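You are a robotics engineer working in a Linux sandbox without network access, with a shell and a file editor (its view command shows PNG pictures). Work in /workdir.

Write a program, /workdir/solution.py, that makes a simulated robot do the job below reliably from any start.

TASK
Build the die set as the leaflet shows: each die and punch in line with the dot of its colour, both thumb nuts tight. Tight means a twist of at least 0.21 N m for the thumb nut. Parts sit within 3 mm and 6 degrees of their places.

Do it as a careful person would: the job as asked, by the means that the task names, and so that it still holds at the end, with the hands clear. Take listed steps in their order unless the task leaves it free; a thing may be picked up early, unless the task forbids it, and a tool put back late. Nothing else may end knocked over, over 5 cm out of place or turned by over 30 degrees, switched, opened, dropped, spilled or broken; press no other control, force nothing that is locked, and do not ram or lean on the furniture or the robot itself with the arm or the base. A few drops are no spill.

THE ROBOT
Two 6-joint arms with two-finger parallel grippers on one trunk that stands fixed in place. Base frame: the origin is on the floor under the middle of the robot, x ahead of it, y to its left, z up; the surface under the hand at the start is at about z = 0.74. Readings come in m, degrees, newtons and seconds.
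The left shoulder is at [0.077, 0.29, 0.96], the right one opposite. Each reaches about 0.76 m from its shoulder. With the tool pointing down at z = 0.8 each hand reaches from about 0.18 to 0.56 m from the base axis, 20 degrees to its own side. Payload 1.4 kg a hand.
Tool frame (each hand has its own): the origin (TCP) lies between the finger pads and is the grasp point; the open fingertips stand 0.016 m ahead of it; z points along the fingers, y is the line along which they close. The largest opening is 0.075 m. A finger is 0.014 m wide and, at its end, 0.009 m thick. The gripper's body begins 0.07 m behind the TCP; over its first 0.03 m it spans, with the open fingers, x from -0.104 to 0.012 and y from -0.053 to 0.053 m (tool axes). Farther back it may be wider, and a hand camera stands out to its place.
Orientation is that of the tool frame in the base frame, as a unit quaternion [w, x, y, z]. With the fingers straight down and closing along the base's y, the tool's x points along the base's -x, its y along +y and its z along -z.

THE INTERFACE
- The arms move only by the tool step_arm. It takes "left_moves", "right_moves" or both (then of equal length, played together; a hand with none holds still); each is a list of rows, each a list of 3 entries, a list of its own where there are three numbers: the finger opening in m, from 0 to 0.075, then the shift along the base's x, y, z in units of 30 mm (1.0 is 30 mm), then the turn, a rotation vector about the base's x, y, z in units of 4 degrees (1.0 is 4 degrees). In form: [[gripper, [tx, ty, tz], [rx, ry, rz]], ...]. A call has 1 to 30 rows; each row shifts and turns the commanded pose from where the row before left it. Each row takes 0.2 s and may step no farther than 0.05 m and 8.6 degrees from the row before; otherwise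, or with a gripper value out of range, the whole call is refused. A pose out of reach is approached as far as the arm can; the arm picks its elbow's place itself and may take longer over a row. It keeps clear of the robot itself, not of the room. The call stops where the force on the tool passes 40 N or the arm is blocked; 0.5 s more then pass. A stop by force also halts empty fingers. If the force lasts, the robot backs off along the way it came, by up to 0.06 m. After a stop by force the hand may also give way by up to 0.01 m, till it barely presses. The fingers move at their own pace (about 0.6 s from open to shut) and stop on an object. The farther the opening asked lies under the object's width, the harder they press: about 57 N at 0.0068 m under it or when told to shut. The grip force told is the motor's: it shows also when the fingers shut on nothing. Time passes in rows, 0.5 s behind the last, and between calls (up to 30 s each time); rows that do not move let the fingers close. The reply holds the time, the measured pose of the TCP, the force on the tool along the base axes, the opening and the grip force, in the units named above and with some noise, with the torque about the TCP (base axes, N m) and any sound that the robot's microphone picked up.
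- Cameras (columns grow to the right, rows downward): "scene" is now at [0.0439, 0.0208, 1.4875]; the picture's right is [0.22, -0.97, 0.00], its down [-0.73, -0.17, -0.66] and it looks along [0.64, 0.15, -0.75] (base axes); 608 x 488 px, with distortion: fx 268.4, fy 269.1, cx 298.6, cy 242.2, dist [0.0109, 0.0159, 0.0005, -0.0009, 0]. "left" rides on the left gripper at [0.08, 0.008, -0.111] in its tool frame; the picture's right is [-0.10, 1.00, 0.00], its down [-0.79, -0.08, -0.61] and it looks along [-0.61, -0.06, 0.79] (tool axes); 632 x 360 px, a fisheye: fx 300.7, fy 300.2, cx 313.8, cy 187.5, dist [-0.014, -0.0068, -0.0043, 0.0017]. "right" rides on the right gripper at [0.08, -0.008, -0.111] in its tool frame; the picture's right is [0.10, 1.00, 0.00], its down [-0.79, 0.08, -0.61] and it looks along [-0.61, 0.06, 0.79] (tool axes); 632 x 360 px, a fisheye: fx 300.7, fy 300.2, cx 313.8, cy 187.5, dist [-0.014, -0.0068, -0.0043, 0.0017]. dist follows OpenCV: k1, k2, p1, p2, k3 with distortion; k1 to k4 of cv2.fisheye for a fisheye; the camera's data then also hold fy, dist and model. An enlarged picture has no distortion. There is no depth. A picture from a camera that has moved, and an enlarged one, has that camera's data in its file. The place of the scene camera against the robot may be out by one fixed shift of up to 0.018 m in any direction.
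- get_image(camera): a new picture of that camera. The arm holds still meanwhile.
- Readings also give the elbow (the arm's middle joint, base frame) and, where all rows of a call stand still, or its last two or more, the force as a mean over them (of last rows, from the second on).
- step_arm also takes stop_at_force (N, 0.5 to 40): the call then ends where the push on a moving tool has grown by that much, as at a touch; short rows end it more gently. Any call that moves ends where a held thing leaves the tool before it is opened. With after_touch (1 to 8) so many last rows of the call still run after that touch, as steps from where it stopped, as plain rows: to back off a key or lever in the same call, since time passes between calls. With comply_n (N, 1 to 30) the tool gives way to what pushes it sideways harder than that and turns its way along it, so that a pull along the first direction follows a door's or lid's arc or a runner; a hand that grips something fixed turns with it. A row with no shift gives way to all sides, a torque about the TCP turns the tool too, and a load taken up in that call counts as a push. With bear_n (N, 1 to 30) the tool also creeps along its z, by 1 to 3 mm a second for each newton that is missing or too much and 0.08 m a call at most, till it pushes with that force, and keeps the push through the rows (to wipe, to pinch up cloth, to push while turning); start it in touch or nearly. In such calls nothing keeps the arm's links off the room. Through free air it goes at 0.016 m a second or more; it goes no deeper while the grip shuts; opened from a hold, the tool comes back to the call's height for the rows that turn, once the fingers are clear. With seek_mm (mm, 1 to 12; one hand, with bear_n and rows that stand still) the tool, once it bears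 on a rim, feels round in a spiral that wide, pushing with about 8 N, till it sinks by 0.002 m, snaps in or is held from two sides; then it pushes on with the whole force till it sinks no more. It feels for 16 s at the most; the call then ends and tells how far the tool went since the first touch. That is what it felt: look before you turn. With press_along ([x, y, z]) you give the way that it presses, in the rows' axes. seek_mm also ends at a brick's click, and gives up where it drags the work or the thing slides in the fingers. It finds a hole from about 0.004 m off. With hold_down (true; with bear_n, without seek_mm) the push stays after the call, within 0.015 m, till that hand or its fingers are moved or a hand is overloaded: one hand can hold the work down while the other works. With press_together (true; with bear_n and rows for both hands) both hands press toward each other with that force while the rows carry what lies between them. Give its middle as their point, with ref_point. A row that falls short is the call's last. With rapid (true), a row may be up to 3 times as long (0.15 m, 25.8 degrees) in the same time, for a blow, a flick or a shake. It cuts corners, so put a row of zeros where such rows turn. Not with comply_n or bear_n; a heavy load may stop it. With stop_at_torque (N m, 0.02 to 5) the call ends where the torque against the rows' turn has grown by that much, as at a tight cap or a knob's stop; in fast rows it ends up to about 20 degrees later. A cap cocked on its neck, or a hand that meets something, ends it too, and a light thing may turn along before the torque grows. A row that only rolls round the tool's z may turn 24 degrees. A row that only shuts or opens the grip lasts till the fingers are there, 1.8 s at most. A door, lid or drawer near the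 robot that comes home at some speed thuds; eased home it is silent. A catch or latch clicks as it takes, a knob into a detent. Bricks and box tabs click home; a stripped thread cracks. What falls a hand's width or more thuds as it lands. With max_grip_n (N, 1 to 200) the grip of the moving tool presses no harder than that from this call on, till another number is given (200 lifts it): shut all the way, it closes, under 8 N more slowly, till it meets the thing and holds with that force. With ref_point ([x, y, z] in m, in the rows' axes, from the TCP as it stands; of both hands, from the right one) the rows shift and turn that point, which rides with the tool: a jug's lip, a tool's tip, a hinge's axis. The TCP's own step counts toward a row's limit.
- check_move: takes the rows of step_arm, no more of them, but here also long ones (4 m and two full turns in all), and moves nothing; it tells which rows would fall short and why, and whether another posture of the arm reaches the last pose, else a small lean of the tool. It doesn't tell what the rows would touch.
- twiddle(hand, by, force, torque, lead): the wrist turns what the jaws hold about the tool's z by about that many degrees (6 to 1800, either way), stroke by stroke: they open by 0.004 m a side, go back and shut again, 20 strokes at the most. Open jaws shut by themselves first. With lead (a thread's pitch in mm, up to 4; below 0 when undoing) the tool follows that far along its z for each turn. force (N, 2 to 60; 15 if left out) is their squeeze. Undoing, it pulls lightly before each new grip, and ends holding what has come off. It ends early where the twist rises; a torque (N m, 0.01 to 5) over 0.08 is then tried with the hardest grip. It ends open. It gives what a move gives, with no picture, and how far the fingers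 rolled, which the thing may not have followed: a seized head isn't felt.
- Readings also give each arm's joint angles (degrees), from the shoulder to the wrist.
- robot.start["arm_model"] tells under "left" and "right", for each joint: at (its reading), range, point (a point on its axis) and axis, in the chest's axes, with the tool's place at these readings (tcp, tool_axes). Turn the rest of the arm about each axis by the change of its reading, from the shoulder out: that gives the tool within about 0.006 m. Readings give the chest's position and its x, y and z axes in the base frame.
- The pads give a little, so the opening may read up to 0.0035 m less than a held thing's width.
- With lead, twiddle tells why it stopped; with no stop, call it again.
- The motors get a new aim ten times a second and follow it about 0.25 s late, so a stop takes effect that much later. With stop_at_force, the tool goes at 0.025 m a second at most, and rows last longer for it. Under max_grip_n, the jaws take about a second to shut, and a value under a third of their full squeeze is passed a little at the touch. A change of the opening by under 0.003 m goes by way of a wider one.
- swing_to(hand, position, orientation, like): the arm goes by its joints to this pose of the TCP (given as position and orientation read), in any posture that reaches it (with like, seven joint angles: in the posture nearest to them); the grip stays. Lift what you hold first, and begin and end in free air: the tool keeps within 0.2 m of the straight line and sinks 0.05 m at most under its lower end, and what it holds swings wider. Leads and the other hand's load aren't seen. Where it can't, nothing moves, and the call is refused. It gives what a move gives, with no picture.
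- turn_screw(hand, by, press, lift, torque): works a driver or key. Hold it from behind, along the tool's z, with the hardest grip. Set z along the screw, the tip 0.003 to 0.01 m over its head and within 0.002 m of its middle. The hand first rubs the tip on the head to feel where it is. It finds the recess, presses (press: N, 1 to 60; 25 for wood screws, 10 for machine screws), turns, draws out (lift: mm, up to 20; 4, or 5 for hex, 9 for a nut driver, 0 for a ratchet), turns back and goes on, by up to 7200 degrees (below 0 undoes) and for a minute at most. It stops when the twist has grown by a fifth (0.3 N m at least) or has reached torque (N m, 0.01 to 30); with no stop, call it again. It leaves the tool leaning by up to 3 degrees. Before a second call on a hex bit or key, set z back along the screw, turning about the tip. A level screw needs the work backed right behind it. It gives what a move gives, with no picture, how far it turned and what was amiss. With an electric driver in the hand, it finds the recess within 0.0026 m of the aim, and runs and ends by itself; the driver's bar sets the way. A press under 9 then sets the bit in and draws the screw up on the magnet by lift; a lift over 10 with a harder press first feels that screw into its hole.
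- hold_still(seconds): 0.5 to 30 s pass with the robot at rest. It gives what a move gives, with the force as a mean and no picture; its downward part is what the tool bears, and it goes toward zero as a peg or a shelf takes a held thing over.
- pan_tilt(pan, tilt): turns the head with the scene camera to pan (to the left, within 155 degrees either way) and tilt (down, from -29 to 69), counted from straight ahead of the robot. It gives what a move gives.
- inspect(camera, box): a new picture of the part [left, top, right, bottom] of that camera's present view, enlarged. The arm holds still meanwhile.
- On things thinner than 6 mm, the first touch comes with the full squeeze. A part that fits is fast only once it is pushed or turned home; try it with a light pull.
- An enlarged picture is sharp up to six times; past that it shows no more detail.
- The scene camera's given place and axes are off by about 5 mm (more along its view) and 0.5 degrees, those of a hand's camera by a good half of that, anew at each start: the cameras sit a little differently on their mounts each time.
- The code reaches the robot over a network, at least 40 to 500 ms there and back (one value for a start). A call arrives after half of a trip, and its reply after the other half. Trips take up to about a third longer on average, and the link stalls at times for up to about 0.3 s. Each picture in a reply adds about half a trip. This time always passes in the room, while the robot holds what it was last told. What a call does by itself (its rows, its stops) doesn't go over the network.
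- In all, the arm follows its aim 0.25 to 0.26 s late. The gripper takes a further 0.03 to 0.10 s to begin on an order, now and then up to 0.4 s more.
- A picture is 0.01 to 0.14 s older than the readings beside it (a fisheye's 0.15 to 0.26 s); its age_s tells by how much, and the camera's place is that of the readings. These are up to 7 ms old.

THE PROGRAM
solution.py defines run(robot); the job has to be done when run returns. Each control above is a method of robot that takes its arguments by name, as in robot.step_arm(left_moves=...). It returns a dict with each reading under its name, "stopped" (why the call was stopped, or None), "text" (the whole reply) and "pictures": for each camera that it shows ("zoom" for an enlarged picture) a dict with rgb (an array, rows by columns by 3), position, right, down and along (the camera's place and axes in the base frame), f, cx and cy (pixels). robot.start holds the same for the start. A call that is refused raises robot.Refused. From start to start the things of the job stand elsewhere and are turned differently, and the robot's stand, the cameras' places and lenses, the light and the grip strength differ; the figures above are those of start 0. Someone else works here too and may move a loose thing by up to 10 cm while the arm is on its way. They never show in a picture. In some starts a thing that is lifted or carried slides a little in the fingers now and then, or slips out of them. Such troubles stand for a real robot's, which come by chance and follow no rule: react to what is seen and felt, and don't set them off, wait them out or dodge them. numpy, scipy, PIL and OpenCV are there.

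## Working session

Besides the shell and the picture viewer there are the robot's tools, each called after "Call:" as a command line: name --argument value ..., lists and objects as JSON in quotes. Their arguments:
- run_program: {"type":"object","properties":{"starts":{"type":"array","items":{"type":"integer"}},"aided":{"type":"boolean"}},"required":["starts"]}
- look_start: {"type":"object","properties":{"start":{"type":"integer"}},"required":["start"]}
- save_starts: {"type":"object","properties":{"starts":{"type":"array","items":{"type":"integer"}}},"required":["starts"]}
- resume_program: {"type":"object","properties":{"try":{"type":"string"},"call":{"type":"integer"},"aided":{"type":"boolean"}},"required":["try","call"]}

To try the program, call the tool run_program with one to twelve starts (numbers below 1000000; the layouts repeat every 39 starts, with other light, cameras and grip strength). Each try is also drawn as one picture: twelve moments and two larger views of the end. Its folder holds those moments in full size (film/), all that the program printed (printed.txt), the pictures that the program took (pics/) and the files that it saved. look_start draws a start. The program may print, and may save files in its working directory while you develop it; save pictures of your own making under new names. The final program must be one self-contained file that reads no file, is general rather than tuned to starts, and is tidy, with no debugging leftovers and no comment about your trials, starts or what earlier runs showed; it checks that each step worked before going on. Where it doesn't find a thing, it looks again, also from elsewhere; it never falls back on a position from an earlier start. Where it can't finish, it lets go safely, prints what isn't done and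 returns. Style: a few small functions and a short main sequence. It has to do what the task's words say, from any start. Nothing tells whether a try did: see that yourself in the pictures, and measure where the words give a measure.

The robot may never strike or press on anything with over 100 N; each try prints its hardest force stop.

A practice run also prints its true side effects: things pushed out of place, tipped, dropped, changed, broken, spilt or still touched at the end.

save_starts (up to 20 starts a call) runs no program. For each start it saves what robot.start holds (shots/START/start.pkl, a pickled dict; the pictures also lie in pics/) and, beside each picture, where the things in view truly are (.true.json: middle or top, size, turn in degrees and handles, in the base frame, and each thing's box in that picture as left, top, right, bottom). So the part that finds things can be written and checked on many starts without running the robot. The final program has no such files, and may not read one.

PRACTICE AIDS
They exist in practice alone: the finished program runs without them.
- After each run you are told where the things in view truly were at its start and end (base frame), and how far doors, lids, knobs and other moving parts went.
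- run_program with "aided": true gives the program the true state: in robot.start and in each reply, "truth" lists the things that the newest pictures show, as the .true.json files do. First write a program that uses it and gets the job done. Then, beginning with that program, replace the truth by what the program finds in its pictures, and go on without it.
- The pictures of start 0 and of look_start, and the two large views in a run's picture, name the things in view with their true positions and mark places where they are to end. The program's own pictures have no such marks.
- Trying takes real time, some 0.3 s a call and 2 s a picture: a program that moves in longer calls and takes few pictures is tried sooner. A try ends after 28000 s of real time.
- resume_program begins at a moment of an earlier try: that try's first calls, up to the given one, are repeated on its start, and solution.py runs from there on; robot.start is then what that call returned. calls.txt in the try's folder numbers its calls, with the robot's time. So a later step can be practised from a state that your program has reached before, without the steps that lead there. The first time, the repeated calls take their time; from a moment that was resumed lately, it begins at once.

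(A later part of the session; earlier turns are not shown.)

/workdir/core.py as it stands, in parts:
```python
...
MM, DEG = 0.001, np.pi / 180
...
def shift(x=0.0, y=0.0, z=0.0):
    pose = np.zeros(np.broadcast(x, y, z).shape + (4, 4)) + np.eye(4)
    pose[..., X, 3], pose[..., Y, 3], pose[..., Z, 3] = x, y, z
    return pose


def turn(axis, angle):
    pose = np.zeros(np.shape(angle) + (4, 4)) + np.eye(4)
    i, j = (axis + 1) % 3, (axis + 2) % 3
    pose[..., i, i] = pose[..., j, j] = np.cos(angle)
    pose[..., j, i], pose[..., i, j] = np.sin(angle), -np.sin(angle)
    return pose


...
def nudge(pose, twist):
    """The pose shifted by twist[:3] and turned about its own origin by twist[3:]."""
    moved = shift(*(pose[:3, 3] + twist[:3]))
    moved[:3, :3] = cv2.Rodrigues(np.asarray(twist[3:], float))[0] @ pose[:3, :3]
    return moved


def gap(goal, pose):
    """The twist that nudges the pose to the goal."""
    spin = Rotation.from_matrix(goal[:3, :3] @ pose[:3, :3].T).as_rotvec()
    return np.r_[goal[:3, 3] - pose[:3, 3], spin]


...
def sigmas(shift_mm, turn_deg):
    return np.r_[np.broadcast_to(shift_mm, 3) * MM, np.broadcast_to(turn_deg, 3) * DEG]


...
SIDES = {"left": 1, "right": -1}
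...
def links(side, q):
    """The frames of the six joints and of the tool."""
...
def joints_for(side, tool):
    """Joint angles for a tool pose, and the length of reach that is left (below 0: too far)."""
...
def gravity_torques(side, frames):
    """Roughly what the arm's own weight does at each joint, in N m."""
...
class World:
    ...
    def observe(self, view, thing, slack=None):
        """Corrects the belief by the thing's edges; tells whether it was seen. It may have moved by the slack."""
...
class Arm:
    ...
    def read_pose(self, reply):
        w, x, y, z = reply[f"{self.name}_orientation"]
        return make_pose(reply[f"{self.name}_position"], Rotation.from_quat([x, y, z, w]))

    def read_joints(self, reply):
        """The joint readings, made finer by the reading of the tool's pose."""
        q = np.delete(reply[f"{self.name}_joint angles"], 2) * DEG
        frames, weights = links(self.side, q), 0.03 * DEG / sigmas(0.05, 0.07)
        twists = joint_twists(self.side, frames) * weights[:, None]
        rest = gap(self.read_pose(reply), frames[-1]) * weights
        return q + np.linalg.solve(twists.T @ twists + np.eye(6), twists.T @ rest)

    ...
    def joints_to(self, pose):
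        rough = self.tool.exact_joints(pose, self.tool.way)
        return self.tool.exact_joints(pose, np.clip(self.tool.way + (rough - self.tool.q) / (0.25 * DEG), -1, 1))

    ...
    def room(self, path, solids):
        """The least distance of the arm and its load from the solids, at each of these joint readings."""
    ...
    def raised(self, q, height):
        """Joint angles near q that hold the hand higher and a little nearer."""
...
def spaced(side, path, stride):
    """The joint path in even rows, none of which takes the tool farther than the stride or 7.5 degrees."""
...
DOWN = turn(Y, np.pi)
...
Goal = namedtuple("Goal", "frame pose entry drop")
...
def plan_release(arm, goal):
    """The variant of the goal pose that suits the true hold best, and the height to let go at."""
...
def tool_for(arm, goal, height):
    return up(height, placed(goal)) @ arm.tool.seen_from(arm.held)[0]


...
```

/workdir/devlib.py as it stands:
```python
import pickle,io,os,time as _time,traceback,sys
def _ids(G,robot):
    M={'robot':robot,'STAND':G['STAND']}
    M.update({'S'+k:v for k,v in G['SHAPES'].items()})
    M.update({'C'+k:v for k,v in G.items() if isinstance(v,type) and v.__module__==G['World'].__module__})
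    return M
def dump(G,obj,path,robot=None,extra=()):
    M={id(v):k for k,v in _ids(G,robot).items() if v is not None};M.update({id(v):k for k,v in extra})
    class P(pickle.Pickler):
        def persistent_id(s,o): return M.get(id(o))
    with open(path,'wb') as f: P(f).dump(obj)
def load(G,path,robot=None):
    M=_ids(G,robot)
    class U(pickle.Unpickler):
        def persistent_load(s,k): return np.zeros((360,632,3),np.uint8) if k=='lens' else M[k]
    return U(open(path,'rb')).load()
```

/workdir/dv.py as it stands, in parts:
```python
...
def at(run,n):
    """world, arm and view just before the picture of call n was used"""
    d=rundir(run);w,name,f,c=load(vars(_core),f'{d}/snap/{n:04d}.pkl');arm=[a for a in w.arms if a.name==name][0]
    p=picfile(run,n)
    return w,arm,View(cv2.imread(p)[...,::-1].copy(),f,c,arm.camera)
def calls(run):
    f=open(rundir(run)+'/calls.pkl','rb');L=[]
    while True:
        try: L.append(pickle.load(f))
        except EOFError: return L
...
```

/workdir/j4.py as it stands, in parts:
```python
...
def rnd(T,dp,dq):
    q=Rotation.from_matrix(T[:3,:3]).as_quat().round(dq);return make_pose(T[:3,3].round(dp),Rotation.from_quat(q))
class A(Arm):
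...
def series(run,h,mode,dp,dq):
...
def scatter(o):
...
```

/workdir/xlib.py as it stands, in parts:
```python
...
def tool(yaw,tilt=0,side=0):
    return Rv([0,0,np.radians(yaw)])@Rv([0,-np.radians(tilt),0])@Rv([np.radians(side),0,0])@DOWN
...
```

```bash
cd /workdir && cat > j5.py <<'E'
from j4 import *
for run,h in (('015_start3','left'),('015_start9','right')):
    o=series(run,h,'none',9,9);a=A(h)
    g=np.array([gap(T,a.read_pose(r)) for _,_,_,T,r in o])/sigmas(1,1)
    for i in range(1,136,9): print(i,g[i:i+9].mean(0),g[i:i+9].std(0),np.mean([x[0]-x[1] for x in o[i:i+9]],0))
o=series('015_start3','left','none',9,9)
for i in range(50,72): 
    (A0,Q0,*_),(A1,Q1,n,*_)=o[i-1],o[i];print(f'{n:2d}',' | '.join(f'{A1[j]-A0[j]:5.2f} {Q1[j]-Q0[j]:5.2f} {A1[j]-Q1[j]:5.2f}' for j in (1,2,3)))
E
python3 j5.py
```

```text
1 [ 0.18 -0.58 -0.15 -0.05 -0.16 -0.01] [1.84 1.79 1.97 0.45 0.44 0.29] [-0.01 -0.1   0.17 -0.1  -0.16 -0.03]
10 [ 0.4   0.37  0.21  0.34 -0.14 -0.06] [1.92 2.5  2.42 0.69 0.39 0.23] [ 0.04 -0.24  0.21 -0.34  0.   -0.04]
19 [ 0.36 -0.93 -1.31  0.06  0.01 -0.07] [1.98 2.57 3.21 0.62 0.47 0.43] [ 0.17 -0.08  0.42 -0.41  0.06  0.11]
28 [ 0.7  -1.58 -0.35  0.26  0.03  0.14] [1.23 2.14 2.35 0.37 0.48 0.4 ] [ 0.27 -0.4   0.58 -0.42  0.11  0.41]
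37 [ 1.1  -1.36  0.48  0.34 -0.4   0.04] [1.27 2.74 2.08 0.75 0.45 0.43] [ 0.17 -0.59  0.56 -0.42 -0.22  0.19]
46 [ 0.39 -2.05 -3.2   0.03 -0.06 -0.16] [1.89 1.57 5.03 0.69 0.52 0.38] [ 0.13 -0.52  1.68 -1.2  -0.05 -0.01]
55 [ 0.18 -1.31  1.84  0.51 -0.5   0.24] [2.12 1.68 3.83 0.49 0.13 0.46] [ 0.01 -1.3   1.91 -1.28 -0.15  0.25]
64 [-0.02 -0.79  1.24  0.79 -0.19 -0.07] [2.71 1.93 6.13 0.73 0.49 0.54] [ 0.1  -1.28  2.03 -1.52  0.19  0.01]
73 [-0.54 -1.91 -0.31  0.35 -0.18  0.2 ] [1.85 1.62 5.53 0.57 0.41 0.37] [ 0.02 -1.11  2.06 -1.3   0.01  0.22]
82 [ 0.5  -3.28 -2.57  0.05 -0.15 -0.01] [3.37 1.94 6.45 0.89 0.64 0.38] [ 0.17 -0.96  2.35 -1.48 -0.1   0.17]
91 [-0.3  -1.46  1.63  0.62 -0.23  0.23] [1.1  3.06 6.32 0.64 0.33 0.37] [ 0.08 -1.28  2.28 -1.64  0.23  0.26]
100 [-1.14 -1.08  2.55  0.72  0.02  0.13] [2.19 2.21 7.85 0.73 0.53 0.25] [ 0.04 -1.41  2.41 -1.68  0.32 -0.07]
109 [-0.99 -4.79 -3.06 -0.08  0.02 -0.01] [2.07 1.44 8.15 0.81 0.62 0.32] [ 0.11 -1.46  3.41 -1.88  0.04  0.09]
118 [ 0.24 -3.15  5.86  0.7  -0.35  0.14] [2.89 2.06 7.11 0.78 0.47 0.45] [ 0.18 -2.11  3.01 -1.7   0.21  0.25]
127 [ 0.13 -4.08 -0.23  0.45 -0.09  0.02] [3.01 1.38 5.28 0.57 0.53 0.36] [ 0.23 -1.81  3.68 -2.3   0.24  0.14]
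1 [ 1.23 -0.7   0.55 -0.17 -0.16  0.01] [1.81 1.33 2.47 0.33 0.42 0.36] [ 0.1  -0.02 -0.15 -0.06 -0.09  0.07]
10 [-0.86 -0.25  1.1  -0.12  0.05 -0.14] [1.02 2.3  2.58 0.64 0.24 0.33] [-0.13 -0.17 -0.06  0.17  0.1  -0.  ]
19 [ 0.44  0.94 -1.65  0.28 -0.22  0.  ] [1.61 2.39 2.91 0.55 0.28 0.34] [-0.02  0.16  0.24 -0.23 -0.32 -0.03]
28 [-0.41 -0.08 -0.38 -0.16 -0.04  0.03] [1.48 2.8  2.67 0.62 0.53 0.19] [-0.06 -0.12  0.24 -0.28  0.02 -0.08]
37 [-0.19 -0.15  1.06 -0.19 -0.41  0.19] [1.4  2.05 1.91 0.55 0.36 0.28] [-0.18 -0.37  0.17 -0.14 -0.32 -0.35]
46 [-0.75  0.21 -2.06  0.08 -0.13  0.27] [2.06 3.44 4.49 0.86 0.45 0.5 ] [-0.1  -0.17  0.78 -0.63 -0.2  -0.37]
55 [-0.06  0.2  -3.34  0.04 -0.22  0.12] [1.9  1.6  4.71 0.59 0.27 0.26] [-0.07 -0.1   0.94 -0.89 -0.25 -0.13]
64 [-0.28 -1.22  3.07 -0.74 -0.22  0.  ] [2.08 2.48 4.33 0.78 0.29 0.32] [-0.06 -0.7   0.58 -0.64  0.07 -0.1 ]
73 [-1.29 -0.48 -4.78  0.21  0.02 -0.05] [2.4  2.29 3.13 0.64 0.35 0.32] [-0.2   0.33  0.49 -0.62 -0.12 -0.13]
82 [-1.6  -1.13 -0.89 -0.27 -0.03 -0.18] [1.55 1.67 4.9  0.64 0.52 0.41] [-0.21 -0.2   0.58 -0.62  0.07 -0.03]
91 [-2.04 -2.22  2.49 -0.48 -0.17  0.03] [1.37 2.23 9.48 0.82 0.49 0.45] [-0.28 -0.31  0.3  -0.5  -0.1  -0.3 ]
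100 [-3.11 -1.37 -2.87 -0.06  0.15 -0.19] [2.66 1.49 6.93 0.76 0.47 0.47] [-0.29  0.06  0.55 -0.59  0.08 -0.17]
109 [-0.62 -2.47  2.74 -0.59 -0.24 -0.04] [3.26 2.36 6.53 0.77 0.39 0.29] [-0.16 -0.17  0.01 -0.5  -0.05 -0.1 ]
118 [-1.87 -2.16 -6.22  0.01  0.13 -0.13] [2.64 2.07 4.77 0.61 0.35 0.41] [-0.23  0.61  0.26 -0.82  0.02 -0.16]
127 [-1.58 -1.47  0.23 -0.35 -0.08 -0.07] [3.32 2.5  9.02 0.94 0.47 0.49] [-0.19 -0.14  0.4  -0.58 -0.03 -0.16]
 2 -1.87  0.02 -1.60 | -1.44 -2.17  2.27 |  0.00  0.81 -1.91
 5  1.25  0.02 -0.37 |  1.98  1.89  2.36 |  0.00 -0.62 -1.29
13  2.06  2.12 -0.42 |  0.00  0.28  2.08 | -0.00  0.27 -1.56
 2 -0.00  0.13 -0.56 |  0.00 -0.14  2.21 |  1.83  1.70 -1.43
 5 -0.67 -0.05 -1.18 | -0.94 -0.46  1.73 |  0.00  0.11 -1.54
13 -1.44 -1.17 -1.45 | -1.01 -0.65  1.37 |  1.94  0.93 -0.53
 2  0.00  0.00 -1.45 |  0.23 -0.01  1.61 | -2.20 -1.41 -1.33
 5 -0.68 -0.21 -1.92 | -0.86 -0.61  1.35 |  0.61  0.19 -0.91
13  1.09 -0.06 -0.77 | -0.00 -0.41  1.76 | -1.52 -0.43 -2.00
 2 -0.26  0.03 -1.06 |  0.00 -0.51  2.28 | -0.00 -0.27 -1.73
 5  0.13  0.08 -1.01 | -0.00 -0.10  2.37 |  0.00 -0.09 -1.65
13 -2.01 -0.98 -2.03 |  2.37  2.09  2.65 |  1.71  1.27 -1.21
 2  0.62 -0.02 -1.40 | -0.41 -0.11  2.35 |  0.27  0.11 -1.05
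 5  0.80  0.01 -0.61 | -0.51  0.39  1.44 | -0.10 -0.03 -1.13
13 -2.07 -0.48 -2.21 | -0.00 -0.67  2.11 |  1.21  1.43 -1.34
 2 -0.73 -0.76 -2.17 | -2.08 -1.83  1.85 |  0.00  0.02 -1.36
 5  2.28  0.03  0.08 |  1.53  1.42  1.96 |  0.00 -0.29 -1.06
13  2.13  2.53 -0.32 |  0.28  0.25  1.99 | -0.00  0.52 -1.58
 2  0.00 -0.07 -0.26 | -0.00  0.18  1.81 | -1.32 -1.32 -1.57
 5 -1.57 -0.05 -1.78 | -0.49 -0.93  2.25 |  0.00  0.08 -1.65
13  0.00 -0.16 -1.62 | -2.08 -1.66  1.84 | -1.69 -1.48 -1.86
 2 -0.00 -0.13 -1.49 |  0.00 -0.22  2.05 | -2.18 -2.20 -1.84
```

```bash
cd /workdir && cat > j6.py <<'E'
from j4 import *
RS=[(run,h,calls(run)) for run in ('015_start3','015_start9') for h in SIDES]
QS={(run,h):[A(h).read_joints(r)/DEG for n,name,k,r in C if h+'_moves' in k] for run,h,C in RS}
def ser(run,h,C,ft=lambda t:t,fr=lambda r:r,frow=lambda T:T,fcall=lambda T:T):
    a=A(h);T=a.read_pose(pickle.load(open(f'shots/{run.split("start")[1]}/start.pkl','rb')));P=[]
    for n,name,k,r in C:
        if h+'_moves' in k:
            for g,t,rv in k[h+'_moves']: T=frow(nudge(T,np.r_[ft(np.array(t))*.03,fr(np.array(rv))*4*DEG]))
            T=fcall(T);P.append(T)
    return list(zip(joints_for(a.side,np.array(P))[0]/DEG,QS[run,h]))
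def ev(name,**k): print(f'{name:22s}',np.mean([scatter(ser(*x,**k)) for x in RS],0).round(3).tolist())
if __name__=='__main__':
    ev('none')
    for d in (1,2,3): ev(f't units {d}',ft=lambda t:t.round(d))
    for d in (3,4): ev(f't m {d}',ft=lambda t:(t*.03).round(d)/.03)
    for d in (1,2): ev(f'r units {d}',fr=lambda t:t.round(d))
    for d in (1,2): ev(f'r deg {d}',fr=lambda t:(t*4).round(d)/4)
    for d in (3,4): ev(f'r rad {d}',fr=lambda t:(t*4*DEG).round(d)/4/DEG)
    for dp,dq in ((4,9),(9,4),(4,4),(5,5)): ev(f'row {dp} {dq}',frow=lambda T:rnd(T,dp,dq))
    for dp,dq in ((4,9),(9,3),(3,9),(9,4)): ev(f'call {dp} {dq}',fcall=lambda T:rnd(T,dp,dq))
E
python3 j6.py
```

```text
none                   [0.117, 0.258, 0.47, 0.327, 0.142, 0.15]
t units 1              [1.975, 4.693, 9.472, 4.837, 0.68, 1.828]
t units 2              [0.225, 0.467, 0.99, 0.605, 0.158, 0.215]
t units 3              [0.119, 0.258, 0.474, 0.328, 0.142, 0.153]
t m 3                  [0.681, 1.508, 3.436, 1.806, 0.3, 0.619]
t m 4                  [0.096, 0.224, 0.377, 0.293, 0.142, 0.135]
r units 1              [0.789, 3.296, 7.402, 5.944, 2.374, 2.519]
r units 2              [0.14, 0.293, 0.598, 0.499, 0.252, 0.238]
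r deg 1                [0.279, 0.655, 1.231, 1.067, 0.674, 0.642]
r deg 2                [0.116, 0.249, 0.461, 0.317, 0.134, 0.143]
r rad 3                [0.168, 0.351, 0.685, 0.588, 0.358, 0.32]
r rad 4                [0.117, 0.257, 0.469, 0.326, 0.143, 0.15]
row 4 9                [0.096, 0.224, 0.377, 0.293, 0.142, 0.135]
row 9 4                [0.117, 0.259, 0.48, 0.346, 0.154, 0.156]
row 4 4                [0.098, 0.228, 0.397, 0.324, 0.155, 0.142]
row 5 5                [0.117, 0.259, 0.469, 0.326, 0.142, 0.151]
call 4 9               [0.119, 0.258, 0.467, 0.323, 0.142, 0.151]
call 9 3               [0.121, 0.285, 0.517, 0.346, 0.17, 0.177]
call 3 9               [0.159, 0.302, 0.641, 0.413, 0.147, 0.187]
call 9 4               [0.116, 0.26, 0.477, 0.33, 0.142, 0.149]
```

```bash
cd /workdir && cat > j7.py <<'E'
from j6 import *
ft=lambda t:(t*.03).round(4)/.03;fr=lambda t:(t*4).round(2)/4
ev('both',ft=ft,fr=fr)
for dp,dq in ((9,3),(3,9),(9,4),(3,3)): ev(f'call {dp} {dq}',ft=ft,fr=fr,fcall=lambda T:rnd(T,dp,dq))
for dq in (4,5): ev(f'row {dq}',ft=ft,fr=fr,frow=lambda T:rnd(T,9,dq))
ev('row4 noR',ft=ft,frow=lambda T:rnd(T,9,4))
for x in RS:
    o=ser(*x,ft=ft,fr=fr);S=np.array([a-q for a,q in o]);print(scatter(o),*[S[i:i+22].mean(0)[1:4] for i in range(1,130,23)])
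o=ser(*RS[0],ft=ft,fr=fr)
for i in range(50,72): 
    (A0,Q0,*_),(A1,Q1)=o[i-1],o[i];print(' | '.join(f'{A1[j]-A0[j]:5.2f} {Q1[j]-Q0[j]:5.2f} {A1[j]-Q1[j]:5.2f}' for j in range(6)))
E
python3 j7.py
```

```text
both                   [0.096, 0.216, 0.371, 0.288, 0.134, 0.129]
call 9 3               [0.102, 0.245, 0.422, 0.324, 0.16, 0.155]
call 3 9               [0.137, 0.302, 0.6, 0.413, 0.142, 0.171]
call 9 4               [0.096, 0.216, 0.37, 0.289, 0.135, 0.129]
call 3 3               [0.139, 0.323, 0.66, 0.456, 0.169, 0.173]
row 4                  [0.101, 0.221, 0.388, 0.311, 0.152, 0.132]
row 5                  [0.096, 0.217, 0.37, 0.288, 0.134, 0.129]
row4 noR               [0.098, 0.228, 0.397, 0.324, 0.155, 0.142]
[0.08 0.16 0.41 0.28 0.13 0.13] [-0.06 -0.01 -0.01] [-0.1  -0.07 -0.  ] [-0.18 -0.01 -0.14] [ 0.   -0.13 -0.04] [-0.   -0.35  0.12] [-0.21 -0.12 -0.01]
[0.09 0.22 0.25 0.25 0.13 0.13] [-0.07 -0.03 -0.05] [-0.13 -0.1   0.02] [ 0.14 -0.05  0.07] [-0.29  0.1   0.  ] [-0.09 -0.1  -0.09] [-0.05 -0.08  0.01]
[0.09 0.25 0.35 0.28 0.14 0.13] [-0.22  0.    0.07] [-0.16 -0.13  0.06] [ 0.21 -0.48  0.26] [-0.23 -0.33  0.09] [ 0.21 -0.47  0.26] [ 0.04 -0.2   0.04]
[0.12 0.23 0.46 0.34 0.13 0.13] [ 0.06 -0.09  0.04] [-0.06 -0.27  0.19] [ 0.05 -0.18  0.04] [ 0.13 -0.29  0.06] [-0.23 -0.34  0.16] [ 0.11 -0.18  0.09]
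-2.36 -2.30 -0.17 | -1.79  0.02 -0.74 | -1.56 -2.17  0.33 |  0.05  0.81 -0.73 | -0.51 -0.70 -0.28 |  0.01 -0.10 -0.12
 0.39  0.27 -0.06 |  1.16  0.02  0.39 |  2.16  1.89  0.60 | -0.09 -0.62 -0.19 |  2.40  1.70  0.42 | -1.74 -1.41 -0.45
 0.85  0.59  0.20 |  2.02  2.12  0.30 | -0.02  0.28  0.29 |  0.04  0.27 -0.42 | -1.02 -0.21 -0.39 |  0.00 -0.09 -0.36
 0.47  0.32  0.35 |  0.01  0.13  0.18 | -0.01 -0.14  0.41 |  1.83  1.70 -0.30 |  1.38  0.63  0.35 |  2.09  1.20  0.53
 0.77  0.82  0.30 | -0.64 -0.05 -0.42 | -0.99 -0.46 -0.11 |  0.01  0.11 -0.40 | -1.72 -1.11 -0.25 | -1.85 -0.77 -0.55
 2.28  2.33  0.26 | -1.45 -1.17 -0.70 | -0.94 -0.65 -0.41 |  1.86  0.93  0.53 | -1.42 -1.21 -0.46 | -2.14 -2.13 -0.56
 0.00  0.07  0.20 | -0.00  0.00 -0.71 |  0.24 -0.01 -0.15 | -2.21 -1.41 -0.27 |  1.04  0.33  0.26 |  1.84  0.79  0.48
-1.41 -0.96 -0.26 | -0.64 -0.21 -1.14 | -0.93 -0.61 -0.48 |  0.65  0.19  0.19 |  1.38  1.28  0.35 |  0.02  0.30  0.20
 2.51  1.98  0.27 |  1.11 -0.06  0.03 | -0.10 -0.41 -0.17 | -1.41 -0.43 -0.79 | -0.61 -0.11 -0.15 |  0.82  0.70  0.32
-1.75 -1.11 -0.36 | -0.26  0.03 -0.27 |  0.00 -0.51  0.34 | -0.00 -0.27 -0.53 | -1.21 -0.89 -0.47 | -1.32 -0.61 -0.40
-1.01 -1.06 -0.31 |  0.17  0.08 -0.17 | -0.04 -0.10  0.40 |  0.01 -0.09 -0.43 |  0.24  0.10 -0.33 |  1.37  0.71  0.27
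-0.37 -0.39 -0.29 | -1.96 -0.98 -1.15 |  2.28  2.09  0.58 |  1.75  1.27  0.05 | -2.42 -2.11 -0.63 | -1.34 -0.69 -0.38
-1.65 -1.75 -0.19 |  0.64 -0.02 -0.49 | -0.46 -0.11  0.24 |  0.29  0.11  0.24 |  0.11 -0.18 -0.34 |  1.31  0.58  0.34
 0.01 -0.06 -0.12 |  0.79  0.01  0.28 | -0.49  0.39 -0.64 | -0.11 -0.03  0.15 |  0.01 -0.12 -0.21 |  1.42  1.12  0.64
 1.97  1.55  0.30 | -2.06 -0.48 -1.29 |  0.03 -0.67  0.05 |  1.17  1.43 -0.11 |  0.02  0.01 -0.20 |  1.75  1.88  0.51
-0.81 -0.28 -0.23 | -0.65 -0.76 -1.18 | -2.22 -1.83 -0.34 |  0.06  0.02 -0.06 |  1.15  0.50  0.45 | -0.75 -0.19 -0.05
-0.81 -0.72 -0.32 |  2.19  0.03  0.98 |  1.67  1.42 -0.09 | -0.05 -0.29  0.18 |  2.20  2.20  0.45 | -1.42 -0.81 -0.66
 0.78  0.24  0.21 |  2.17  2.53  0.61 |  0.09  0.25 -0.25 |  0.20  0.52 -0.13 |  0.01  0.10  0.37 | -1.99 -2.17 -0.48
 2.08  2.09  0.20 |  0.01 -0.07  0.69 | -0.02  0.18 -0.44 | -1.31 -1.32 -0.12 | -1.57 -0.90 -0.30 | -1.28 -1.01 -0.75
-0.77 -0.31 -0.27 | -1.50 -0.05 -0.77 | -0.58 -0.93 -0.09 |  0.03  0.08 -0.17 |  1.74  1.12  0.33 |  0.73 -0.20  0.18
-0.02 -0.04 -0.25 |  0.03 -0.16 -0.58 | -2.13 -1.66 -0.56 | -1.67 -1.48 -0.35 |  1.30  1.21  0.42 |  1.83  1.69  0.32
 2.15  1.58  0.32 | -0.00 -0.13 -0.45 | -0.01 -0.22 -0.35 | -2.16 -2.20 -0.32 | -0.58 -0.20  0.03 | -1.66 -1.10 -0.24
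```

```bash
cd /workdir && cat > j8.py <<'E'
from j6 import *
ft=lambda t:(t*.03).round(4)/.03;fr=lambda t:(t*4).round(2)/4
def poses(run,h,C,fr=fr):
    a=A(h);T=a.read_pose(pickle.load(open(f'shots/{run.split("start")[1]}/start.pkl','rb')));P=[]
    for n,name,k,r in C:
        if h+'_moves' in k:
            for g,t,rv in k[h+'_moves']: T=nudge(T,np.r_[ft(np.array(t))*.03,fr(np.array(rv))*4*DEG])
            P.append(T)
    return np.array(P)
if __name__=='__main__':
  for x in RS:
    P=poses(*x);s=SIDES[x[1]];Q=np.array(QS[x[:2]])
    f=lambda P:scatter(list(zip(joints_for(s,P)[0]/DEG,Q)))
    print(x[:2],f(P))
    for dp,dq in ((3,9),(9,3),(3,3)): print('  ',dp,dq,f(np.array([rnd(T,dp,dq) for T in P])))
    R=[]
    for o in product(np.arange(-.5,.5,.2),repeat=3):
        P2=P.copy();P2[:,:3,3]=(P[:,:3,3]+np.array(o)*MM).round(3);R.append((f(P2)[:4].sum(),np.round(o,1),f(P2)))
    R.sort(key=lambda r:r[0]);print('  ',R[0][1:],R[-1][1:])
E
python3 j8.py
```

```text
('015_start3', 'left') [0.08 0.16 0.41 0.28 0.13 0.13]
   3 9 [0.1  0.17 0.45 0.31 0.13 0.13]
   9 3 [0.09 0.16 0.44 0.29 0.14 0.14]
   3 3 [0.1  0.17 0.47 0.32 0.14 0.14]
   (array([-0.1, -0.1, -0.3]), array([0.09, 0.18, 0.41, 0.29, 0.13, 0.14])) (array([0.1, 0.3, 0.3]), array([0.09, 0.2 , 0.48, 0.31, 0.13, 0.13]))
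('015_start3', 'right') [0.09 0.22 0.25 0.25 0.13 0.13]
   3 9 [0.1  0.25 0.25 0.25 0.12 0.14]
   9 3 [0.1  0.22 0.24 0.26 0.13 0.14]
   3 3 [0.1  0.24 0.25 0.26 0.13 0.15]
   (array([ 0.3, -0.1, -0.5]), array([0.1 , 0.23, 0.24, 0.25, 0.13, 0.13])) (array([-0.1, -0.5, -0.1]), array([0.1 , 0.24, 0.33, 0.28, 0.13, 0.14]))
('015_start9', 'left') [0.09 0.25 0.35 0.28 0.14 0.13]
   3 9 [0.1  0.29 0.41 0.31 0.14 0.13]
   9 3 [0.09 0.27 0.37 0.3  0.16 0.13]
   3 3 [0.1  0.3  0.42 0.32 0.16 0.13]
   (array([-0.5,  0.3, -0.5]), array([0.08, 0.25, 0.35, 0.28, 0.15, 0.13])) (array([-0.1, -0.1,  0.1]), array([0.1 , 0.29, 0.44, 0.29, 0.15, 0.14]))
('015_start9', 'right') [0.12 0.23 0.46 0.34 0.13 0.13]
   3 9 [0.12 0.21 0.46 0.35 0.13 0.14]
   9 3 [0.12 0.24 0.46 0.34 0.13 0.14]
   3 3 [0.12 0.22 0.46 0.34 0.13 0.15]
   (array([-0.5, -0.1, -0.1]), array([0.12, 0.22, 0.46, 0.34, 0.13, 0.14])) (array([ 0.1, -0.5,  0.3]), array([0.13, 0.27, 0.56, 0.39, 0.13, 0.13]))
```

```bash
cd /workdir && cat > j9.py <<'E'
from j8 import *
rows={j:[] for j in range(6)}
for xi,x in enumerate(RS):
    P=poses(*x);s=SIDES[x[1]];Q=np.array(QS[x[:2]]);Aq=joints_for(s,P)[0]/DEG;N=[len(k[x[1]+'_moves']) for n,name,k,r in x[2] if x[1]+'_moves' in k]
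    for pi,seg in enumerate((range(3,46),range(49,92),range(95,138))):
        for i in seg:
            for j in range(6): rows[j].append((xi,pi,N[i],Aq[i]-Aq[i-1],Q[i]-Q[i-1],Aq[i]-Q[i],Aq[i-1]-Q[i-1]))
for j in range(6):
  for ps in ((0,),(1,2)):
    R=[r for r in rows[j] if abs(r[4][j])>.5 and r[1] in ps and r[2] in(2,5,13)]
    base=np.array([[r[0]==k for k in range(4)]+[np.sign(r[4][j])] for r in R],float);y=np.array([r[5][j] for r in R])
    print(f'J{j+1}',ps,len(R),end=' ')
    for name,f in (('base',lambda r:[]),('n',lambda r:[np.sign(r[4][j])*(r[2]==2),np.sign(r[4][j])*(r[2]==13)]),('daim',lambda r:r[3]),('others',lambda r:np.delete(r[5],j)),('prev',lambda r:r[6])):
        Xm=np.c_[base,np.array([f(r) for r in R],float)];c=np.linalg.lstsq(Xm,y,rcond=None)[0];print('|',name,f'{np.std(y-Xm@c):.2f}',c[4:].round(2).tolist() if name in('base','n') or j in(1,2,3) and ps!=(0,) else '',end=' ')
    print()
E
python3 j9.py
```

```text
J1 (0,) 94 | base 0.11 [0.25] | n 0.11 [0.25, 0.02, -0.02] | daim 0.11  | others 0.10  | prev 0.11  
J1 (1, 2) 186 | base 0.09 [0.24] | n 0.09 [0.22, 0.04, 0.01] | daim 0.09  | others 0.09  | prev 0.09  
J2 (0,) 64 | base 0.12 [0.63] | n 0.11 [0.7, -0.08, -0.1] | daim 0.10  | others 0.11  | prev 0.10  
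J2 (1, 2) 96 | base 0.30 [0.89] | n 0.28 [0.81, 0.2, 0.02] | daim 0.22 [0.52, -0.01, 0.24, 0.01, 0.03, 0.02, 0.01] | others 0.20 [0.9, -0.11, -0.26, 0.32, -0.08, -0.04] | prev 0.27 [1.0, -0.04, -0.22, 0.0, -0.01, -0.15, -0.1] 
J3 (0,) 78 | base 0.17 [0.45] | n 0.17 [0.45, 0.0, -0.01] | daim 0.15  | others 0.14  | prev 0.16  
J3 (1, 2) 189 | base 0.46 [0.16] | n 0.46 [0.19, 0.02, -0.09] | daim 0.41 [-0.09, -0.03, -0.08, 0.22, -0.05, 0.01, 0.01] | others 0.34 [0.28, -0.05, -0.13, -0.79, 0.06, -0.14] | prev 0.45 [0.16, -0.16, 0.07, 0.11, 0.0, -0.11, -0.05] 
J4 (0,) 82 | base 0.15 [0.35] | n 0.15 [0.36, -0.03, 0.01] | daim 0.15  | others 0.15  | prev 0.14  
J4 (1, 2) 200 | base 0.35 [0.25] | n 0.35 [0.22, 0.09, -0.0] | daim 0.29 [-0.11, 0.0, 0.05, 0.01, 0.25, 0.02, -0.01] | others 0.29 [0.24, -0.04, 0.09, -0.38, 0.02, -0.02] | prev 0.34 [0.26, 0.04, -0.05, -0.05, -0.08, -0.02, 0.07] 
J5 (0,) 83 | base 0.13 [0.41] | n 0.13 [0.44, -0.04, -0.05] | daim 0.12  | others 0.12  | prev 0.12  
J5 (1, 2) 176 | base 0.15 [0.38] | n 0.15 [0.38, -0.03, 0.03] | daim 0.14  | others 0.15  | prev 0.15  
J6 (0,) 80 | base 0.13 [0.34] | n 0.13 [0.36, -0.04, -0.02] | daim 0.13  | others 0.13  | prev 0.13  
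J6 (1, 2) 175 | base 0.14 [0.37] | n 0.14 [0.37, -0.01, -0.0] | daim 0.14  | others 0.14  | prev 0.14  
```

```bash
cd /workdir && cat > j10.py <<'E'
from j8 import *
def rq(P,d=3):
    P=P.copy();P[:,:3,:3]=Rotation.from_quat(Rotation.from_matrix(P[:,:3,:3]).as_quat().round(d)).as_matrix();return P
for name,f_r in (('none',lambda t:t),('deg2',fr),('u3',lambda t:t.round(3))):
  for x in RS:
    P=poses(*x,fr=f_r);s=SIDES[x[1]];Q=np.array(QS[x[:2]])
    f=lambda P:scatter(list(zip(joints_for(s,P)[0]/DEG,Q)))
    R=[]
    for o in product(np.arange(-.06,.06,.024),repeat=3):
        P2=P.copy();P2[:,:3,:3]=P[:,:3,:3]@Rotation.from_rotvec(np.array(o)*DEG).as_matrix();v=f(rq(P2));R.append(((v/f(P)).mean(),np.round(o,2),v))
    R.sort(key=lambda r:r[0]);print(name,x[:2],f(P),round(R[0][0],2),R[0][2],round(R[60][0],2))
E
python3 j10.py
```

```text
none ('015_start3', 'left') [0.08 0.18 0.42 0.28 0.13 0.13] 1.0 [0.08 0.18 0.42 0.27 0.14 0.13] 1.02
none ('015_start3', 'right') [0.1  0.21 0.27 0.25 0.14 0.13] 0.97 [0.1  0.21 0.26 0.23 0.14 0.13] 1.02
none ('015_start9', 'left') [0.08 0.26 0.37 0.3  0.15 0.14] 0.98 [0.08 0.26 0.36 0.28 0.15 0.14] 1.01
none ('015_start9', 'right') [0.12 0.24 0.45 0.34 0.14 0.14] 0.99 [0.12 0.24 0.44 0.35 0.14 0.14] 1.02
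deg2 ('015_start3', 'left') [0.08 0.16 0.41 0.28 0.13 0.13] 0.99 [0.08 0.16 0.41 0.27 0.13 0.13] 1.02
deg2 ('015_start3', 'right') [0.09 0.22 0.25 0.25 0.13 0.13] 0.99 [0.09 0.22 0.25 0.25 0.13 0.13] 1.02
deg2 ('015_start9', 'left') [0.09 0.25 0.35 0.28 0.14 0.13] 0.98 [0.08 0.25 0.34 0.28 0.14 0.13] 1.02
deg2 ('015_start9', 'right') [0.12 0.23 0.46 0.34 0.13 0.13] 0.99 [0.12 0.23 0.45 0.33 0.13 0.13] 1.02
u3 ('015_start3', 'left') [0.08 0.19 0.45 0.3  0.14 0.13] 0.98 [0.08 0.19 0.45 0.29 0.13 0.13] 1.02
u3 ('015_start3', 'right') [0.1  0.22 0.26 0.25 0.14 0.13] 0.99 [0.1  0.2  0.27 0.23 0.14 0.13] 1.02
u3 ('015_start9', 'left') [0.08 0.26 0.37 0.3  0.15 0.14] 0.97 [0.08 0.26 0.37 0.29 0.14 0.13] 1.01
u3 ('015_start9', 'right') [0.12 0.24 0.45 0.34 0.14 0.13] 0.99 [0.12 0.24 0.44 0.34 0.14 0.13] 1.02
```

```bash
cd /workdir && python3 - <<'E'
from dv import *
for rad,tilt in ((.28,0),(.47,10),(.61,40)):
    q,r=joints_for(1,shift(.06,.3,.88)@turn(Z,65*DEG)@shift(rad)@turn(Y,-tilt*DEG)@DOWN);print(gravity_torques(1,links(1,q)))
w,arm,v=at('012',40);t=arm.held;w.observe(v,t)
g=Goal(w.base,shift(-37.5*MM,0,12*MM),12*MM,7*MM);g,rel=plan_release(arm,g);q=arm.joints_to(tool_for(arm,g,30*MM));print(arm.tool.q/DEG,q/DEG)
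solids=w.solids(t);print(arm.room(np.array([arm.tool.q,q]),solids))
for a,b in ((0,0),(80,80),(140,140)):
    path=spaced(1,np.array([arm.tool.q,arm.raised(arm.tool.q,a*MM),arm.raised(q,b*MM),q]),12*MM);print((arm.room(path,solids)/MM).round().astype(int).tolist())
print(links(1,path)[-1][::4,:3,3])
E
```

```text
[0.    7.535 5.164 0.    0.    0.   ]
[ 0.    12.626  5.872  0.309 -0.     0.   ]
[ 0.    14.062  6.697  1.143 -0.     0.   ]
[ 66.995  56.314  62.102  66.267  95.714 -39.881] [  2.249  23.324 119.842  44.158  92.513  -9.618]
[0.016 0.005]
[16, 25, 23, 18, 14, 9, 6, 10, 16, 19, 24, 25, 16, 15, 15, 15, 15, 15, 20, 16, 13, 10, 7, 5, 4, 3, 0, -6, -4, -4, -4, -1, 4, 4, 3, 8, 5]
[16, 15, 14, 14, 13, 24, 25, 25, 25, 25, 25, 25, 25, 25, 25, 25, 25, 25, 25, 25, 25, 25, 25, 25, 25, 25, 25, 25, 24, 16, 8, 1, 1, 9, 16, 21, 25, 25, 25, 19, 12, 7, 5, 3, 1, 0, 1, 3, 5]
[16, 15, 15, 14, 14, 25, 25, 25, 25, 25, 25, 25, 25, 25, 25, 25, 25, 25, 25, 25, 25, 25, 25, 25, 25, 25, 25, 25, 25, 25, 25, 25, 25, 25, 25, 25, 25, 25, 25, 25, 25, 25, 25, 25, 25, 25, 25, 25, 16, 13, 8, 4, 2, 2, 3, 3, 4, 5]
[[ 0.269 -0.079  0.809]
 [ 0.266 -0.072  0.856]
 [ 0.262 -0.06   0.901]
 [ 0.255 -0.045  0.945]
 [ 0.281 -0.008  0.952]
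 [ 0.304  0.034  0.955]
 [ 0.319  0.078  0.958]
 [ 0.327  0.125  0.96 ]
 [ 0.327  0.172  0.96 ]
 [ 0.318  0.218  0.958]
 [ 0.3    0.261  0.954]
 [ 0.273  0.3    0.948]
 [ 0.283  0.306  0.913]
 [ 0.298  0.305  0.868]
 [ 0.305  0.305  0.822]]
```

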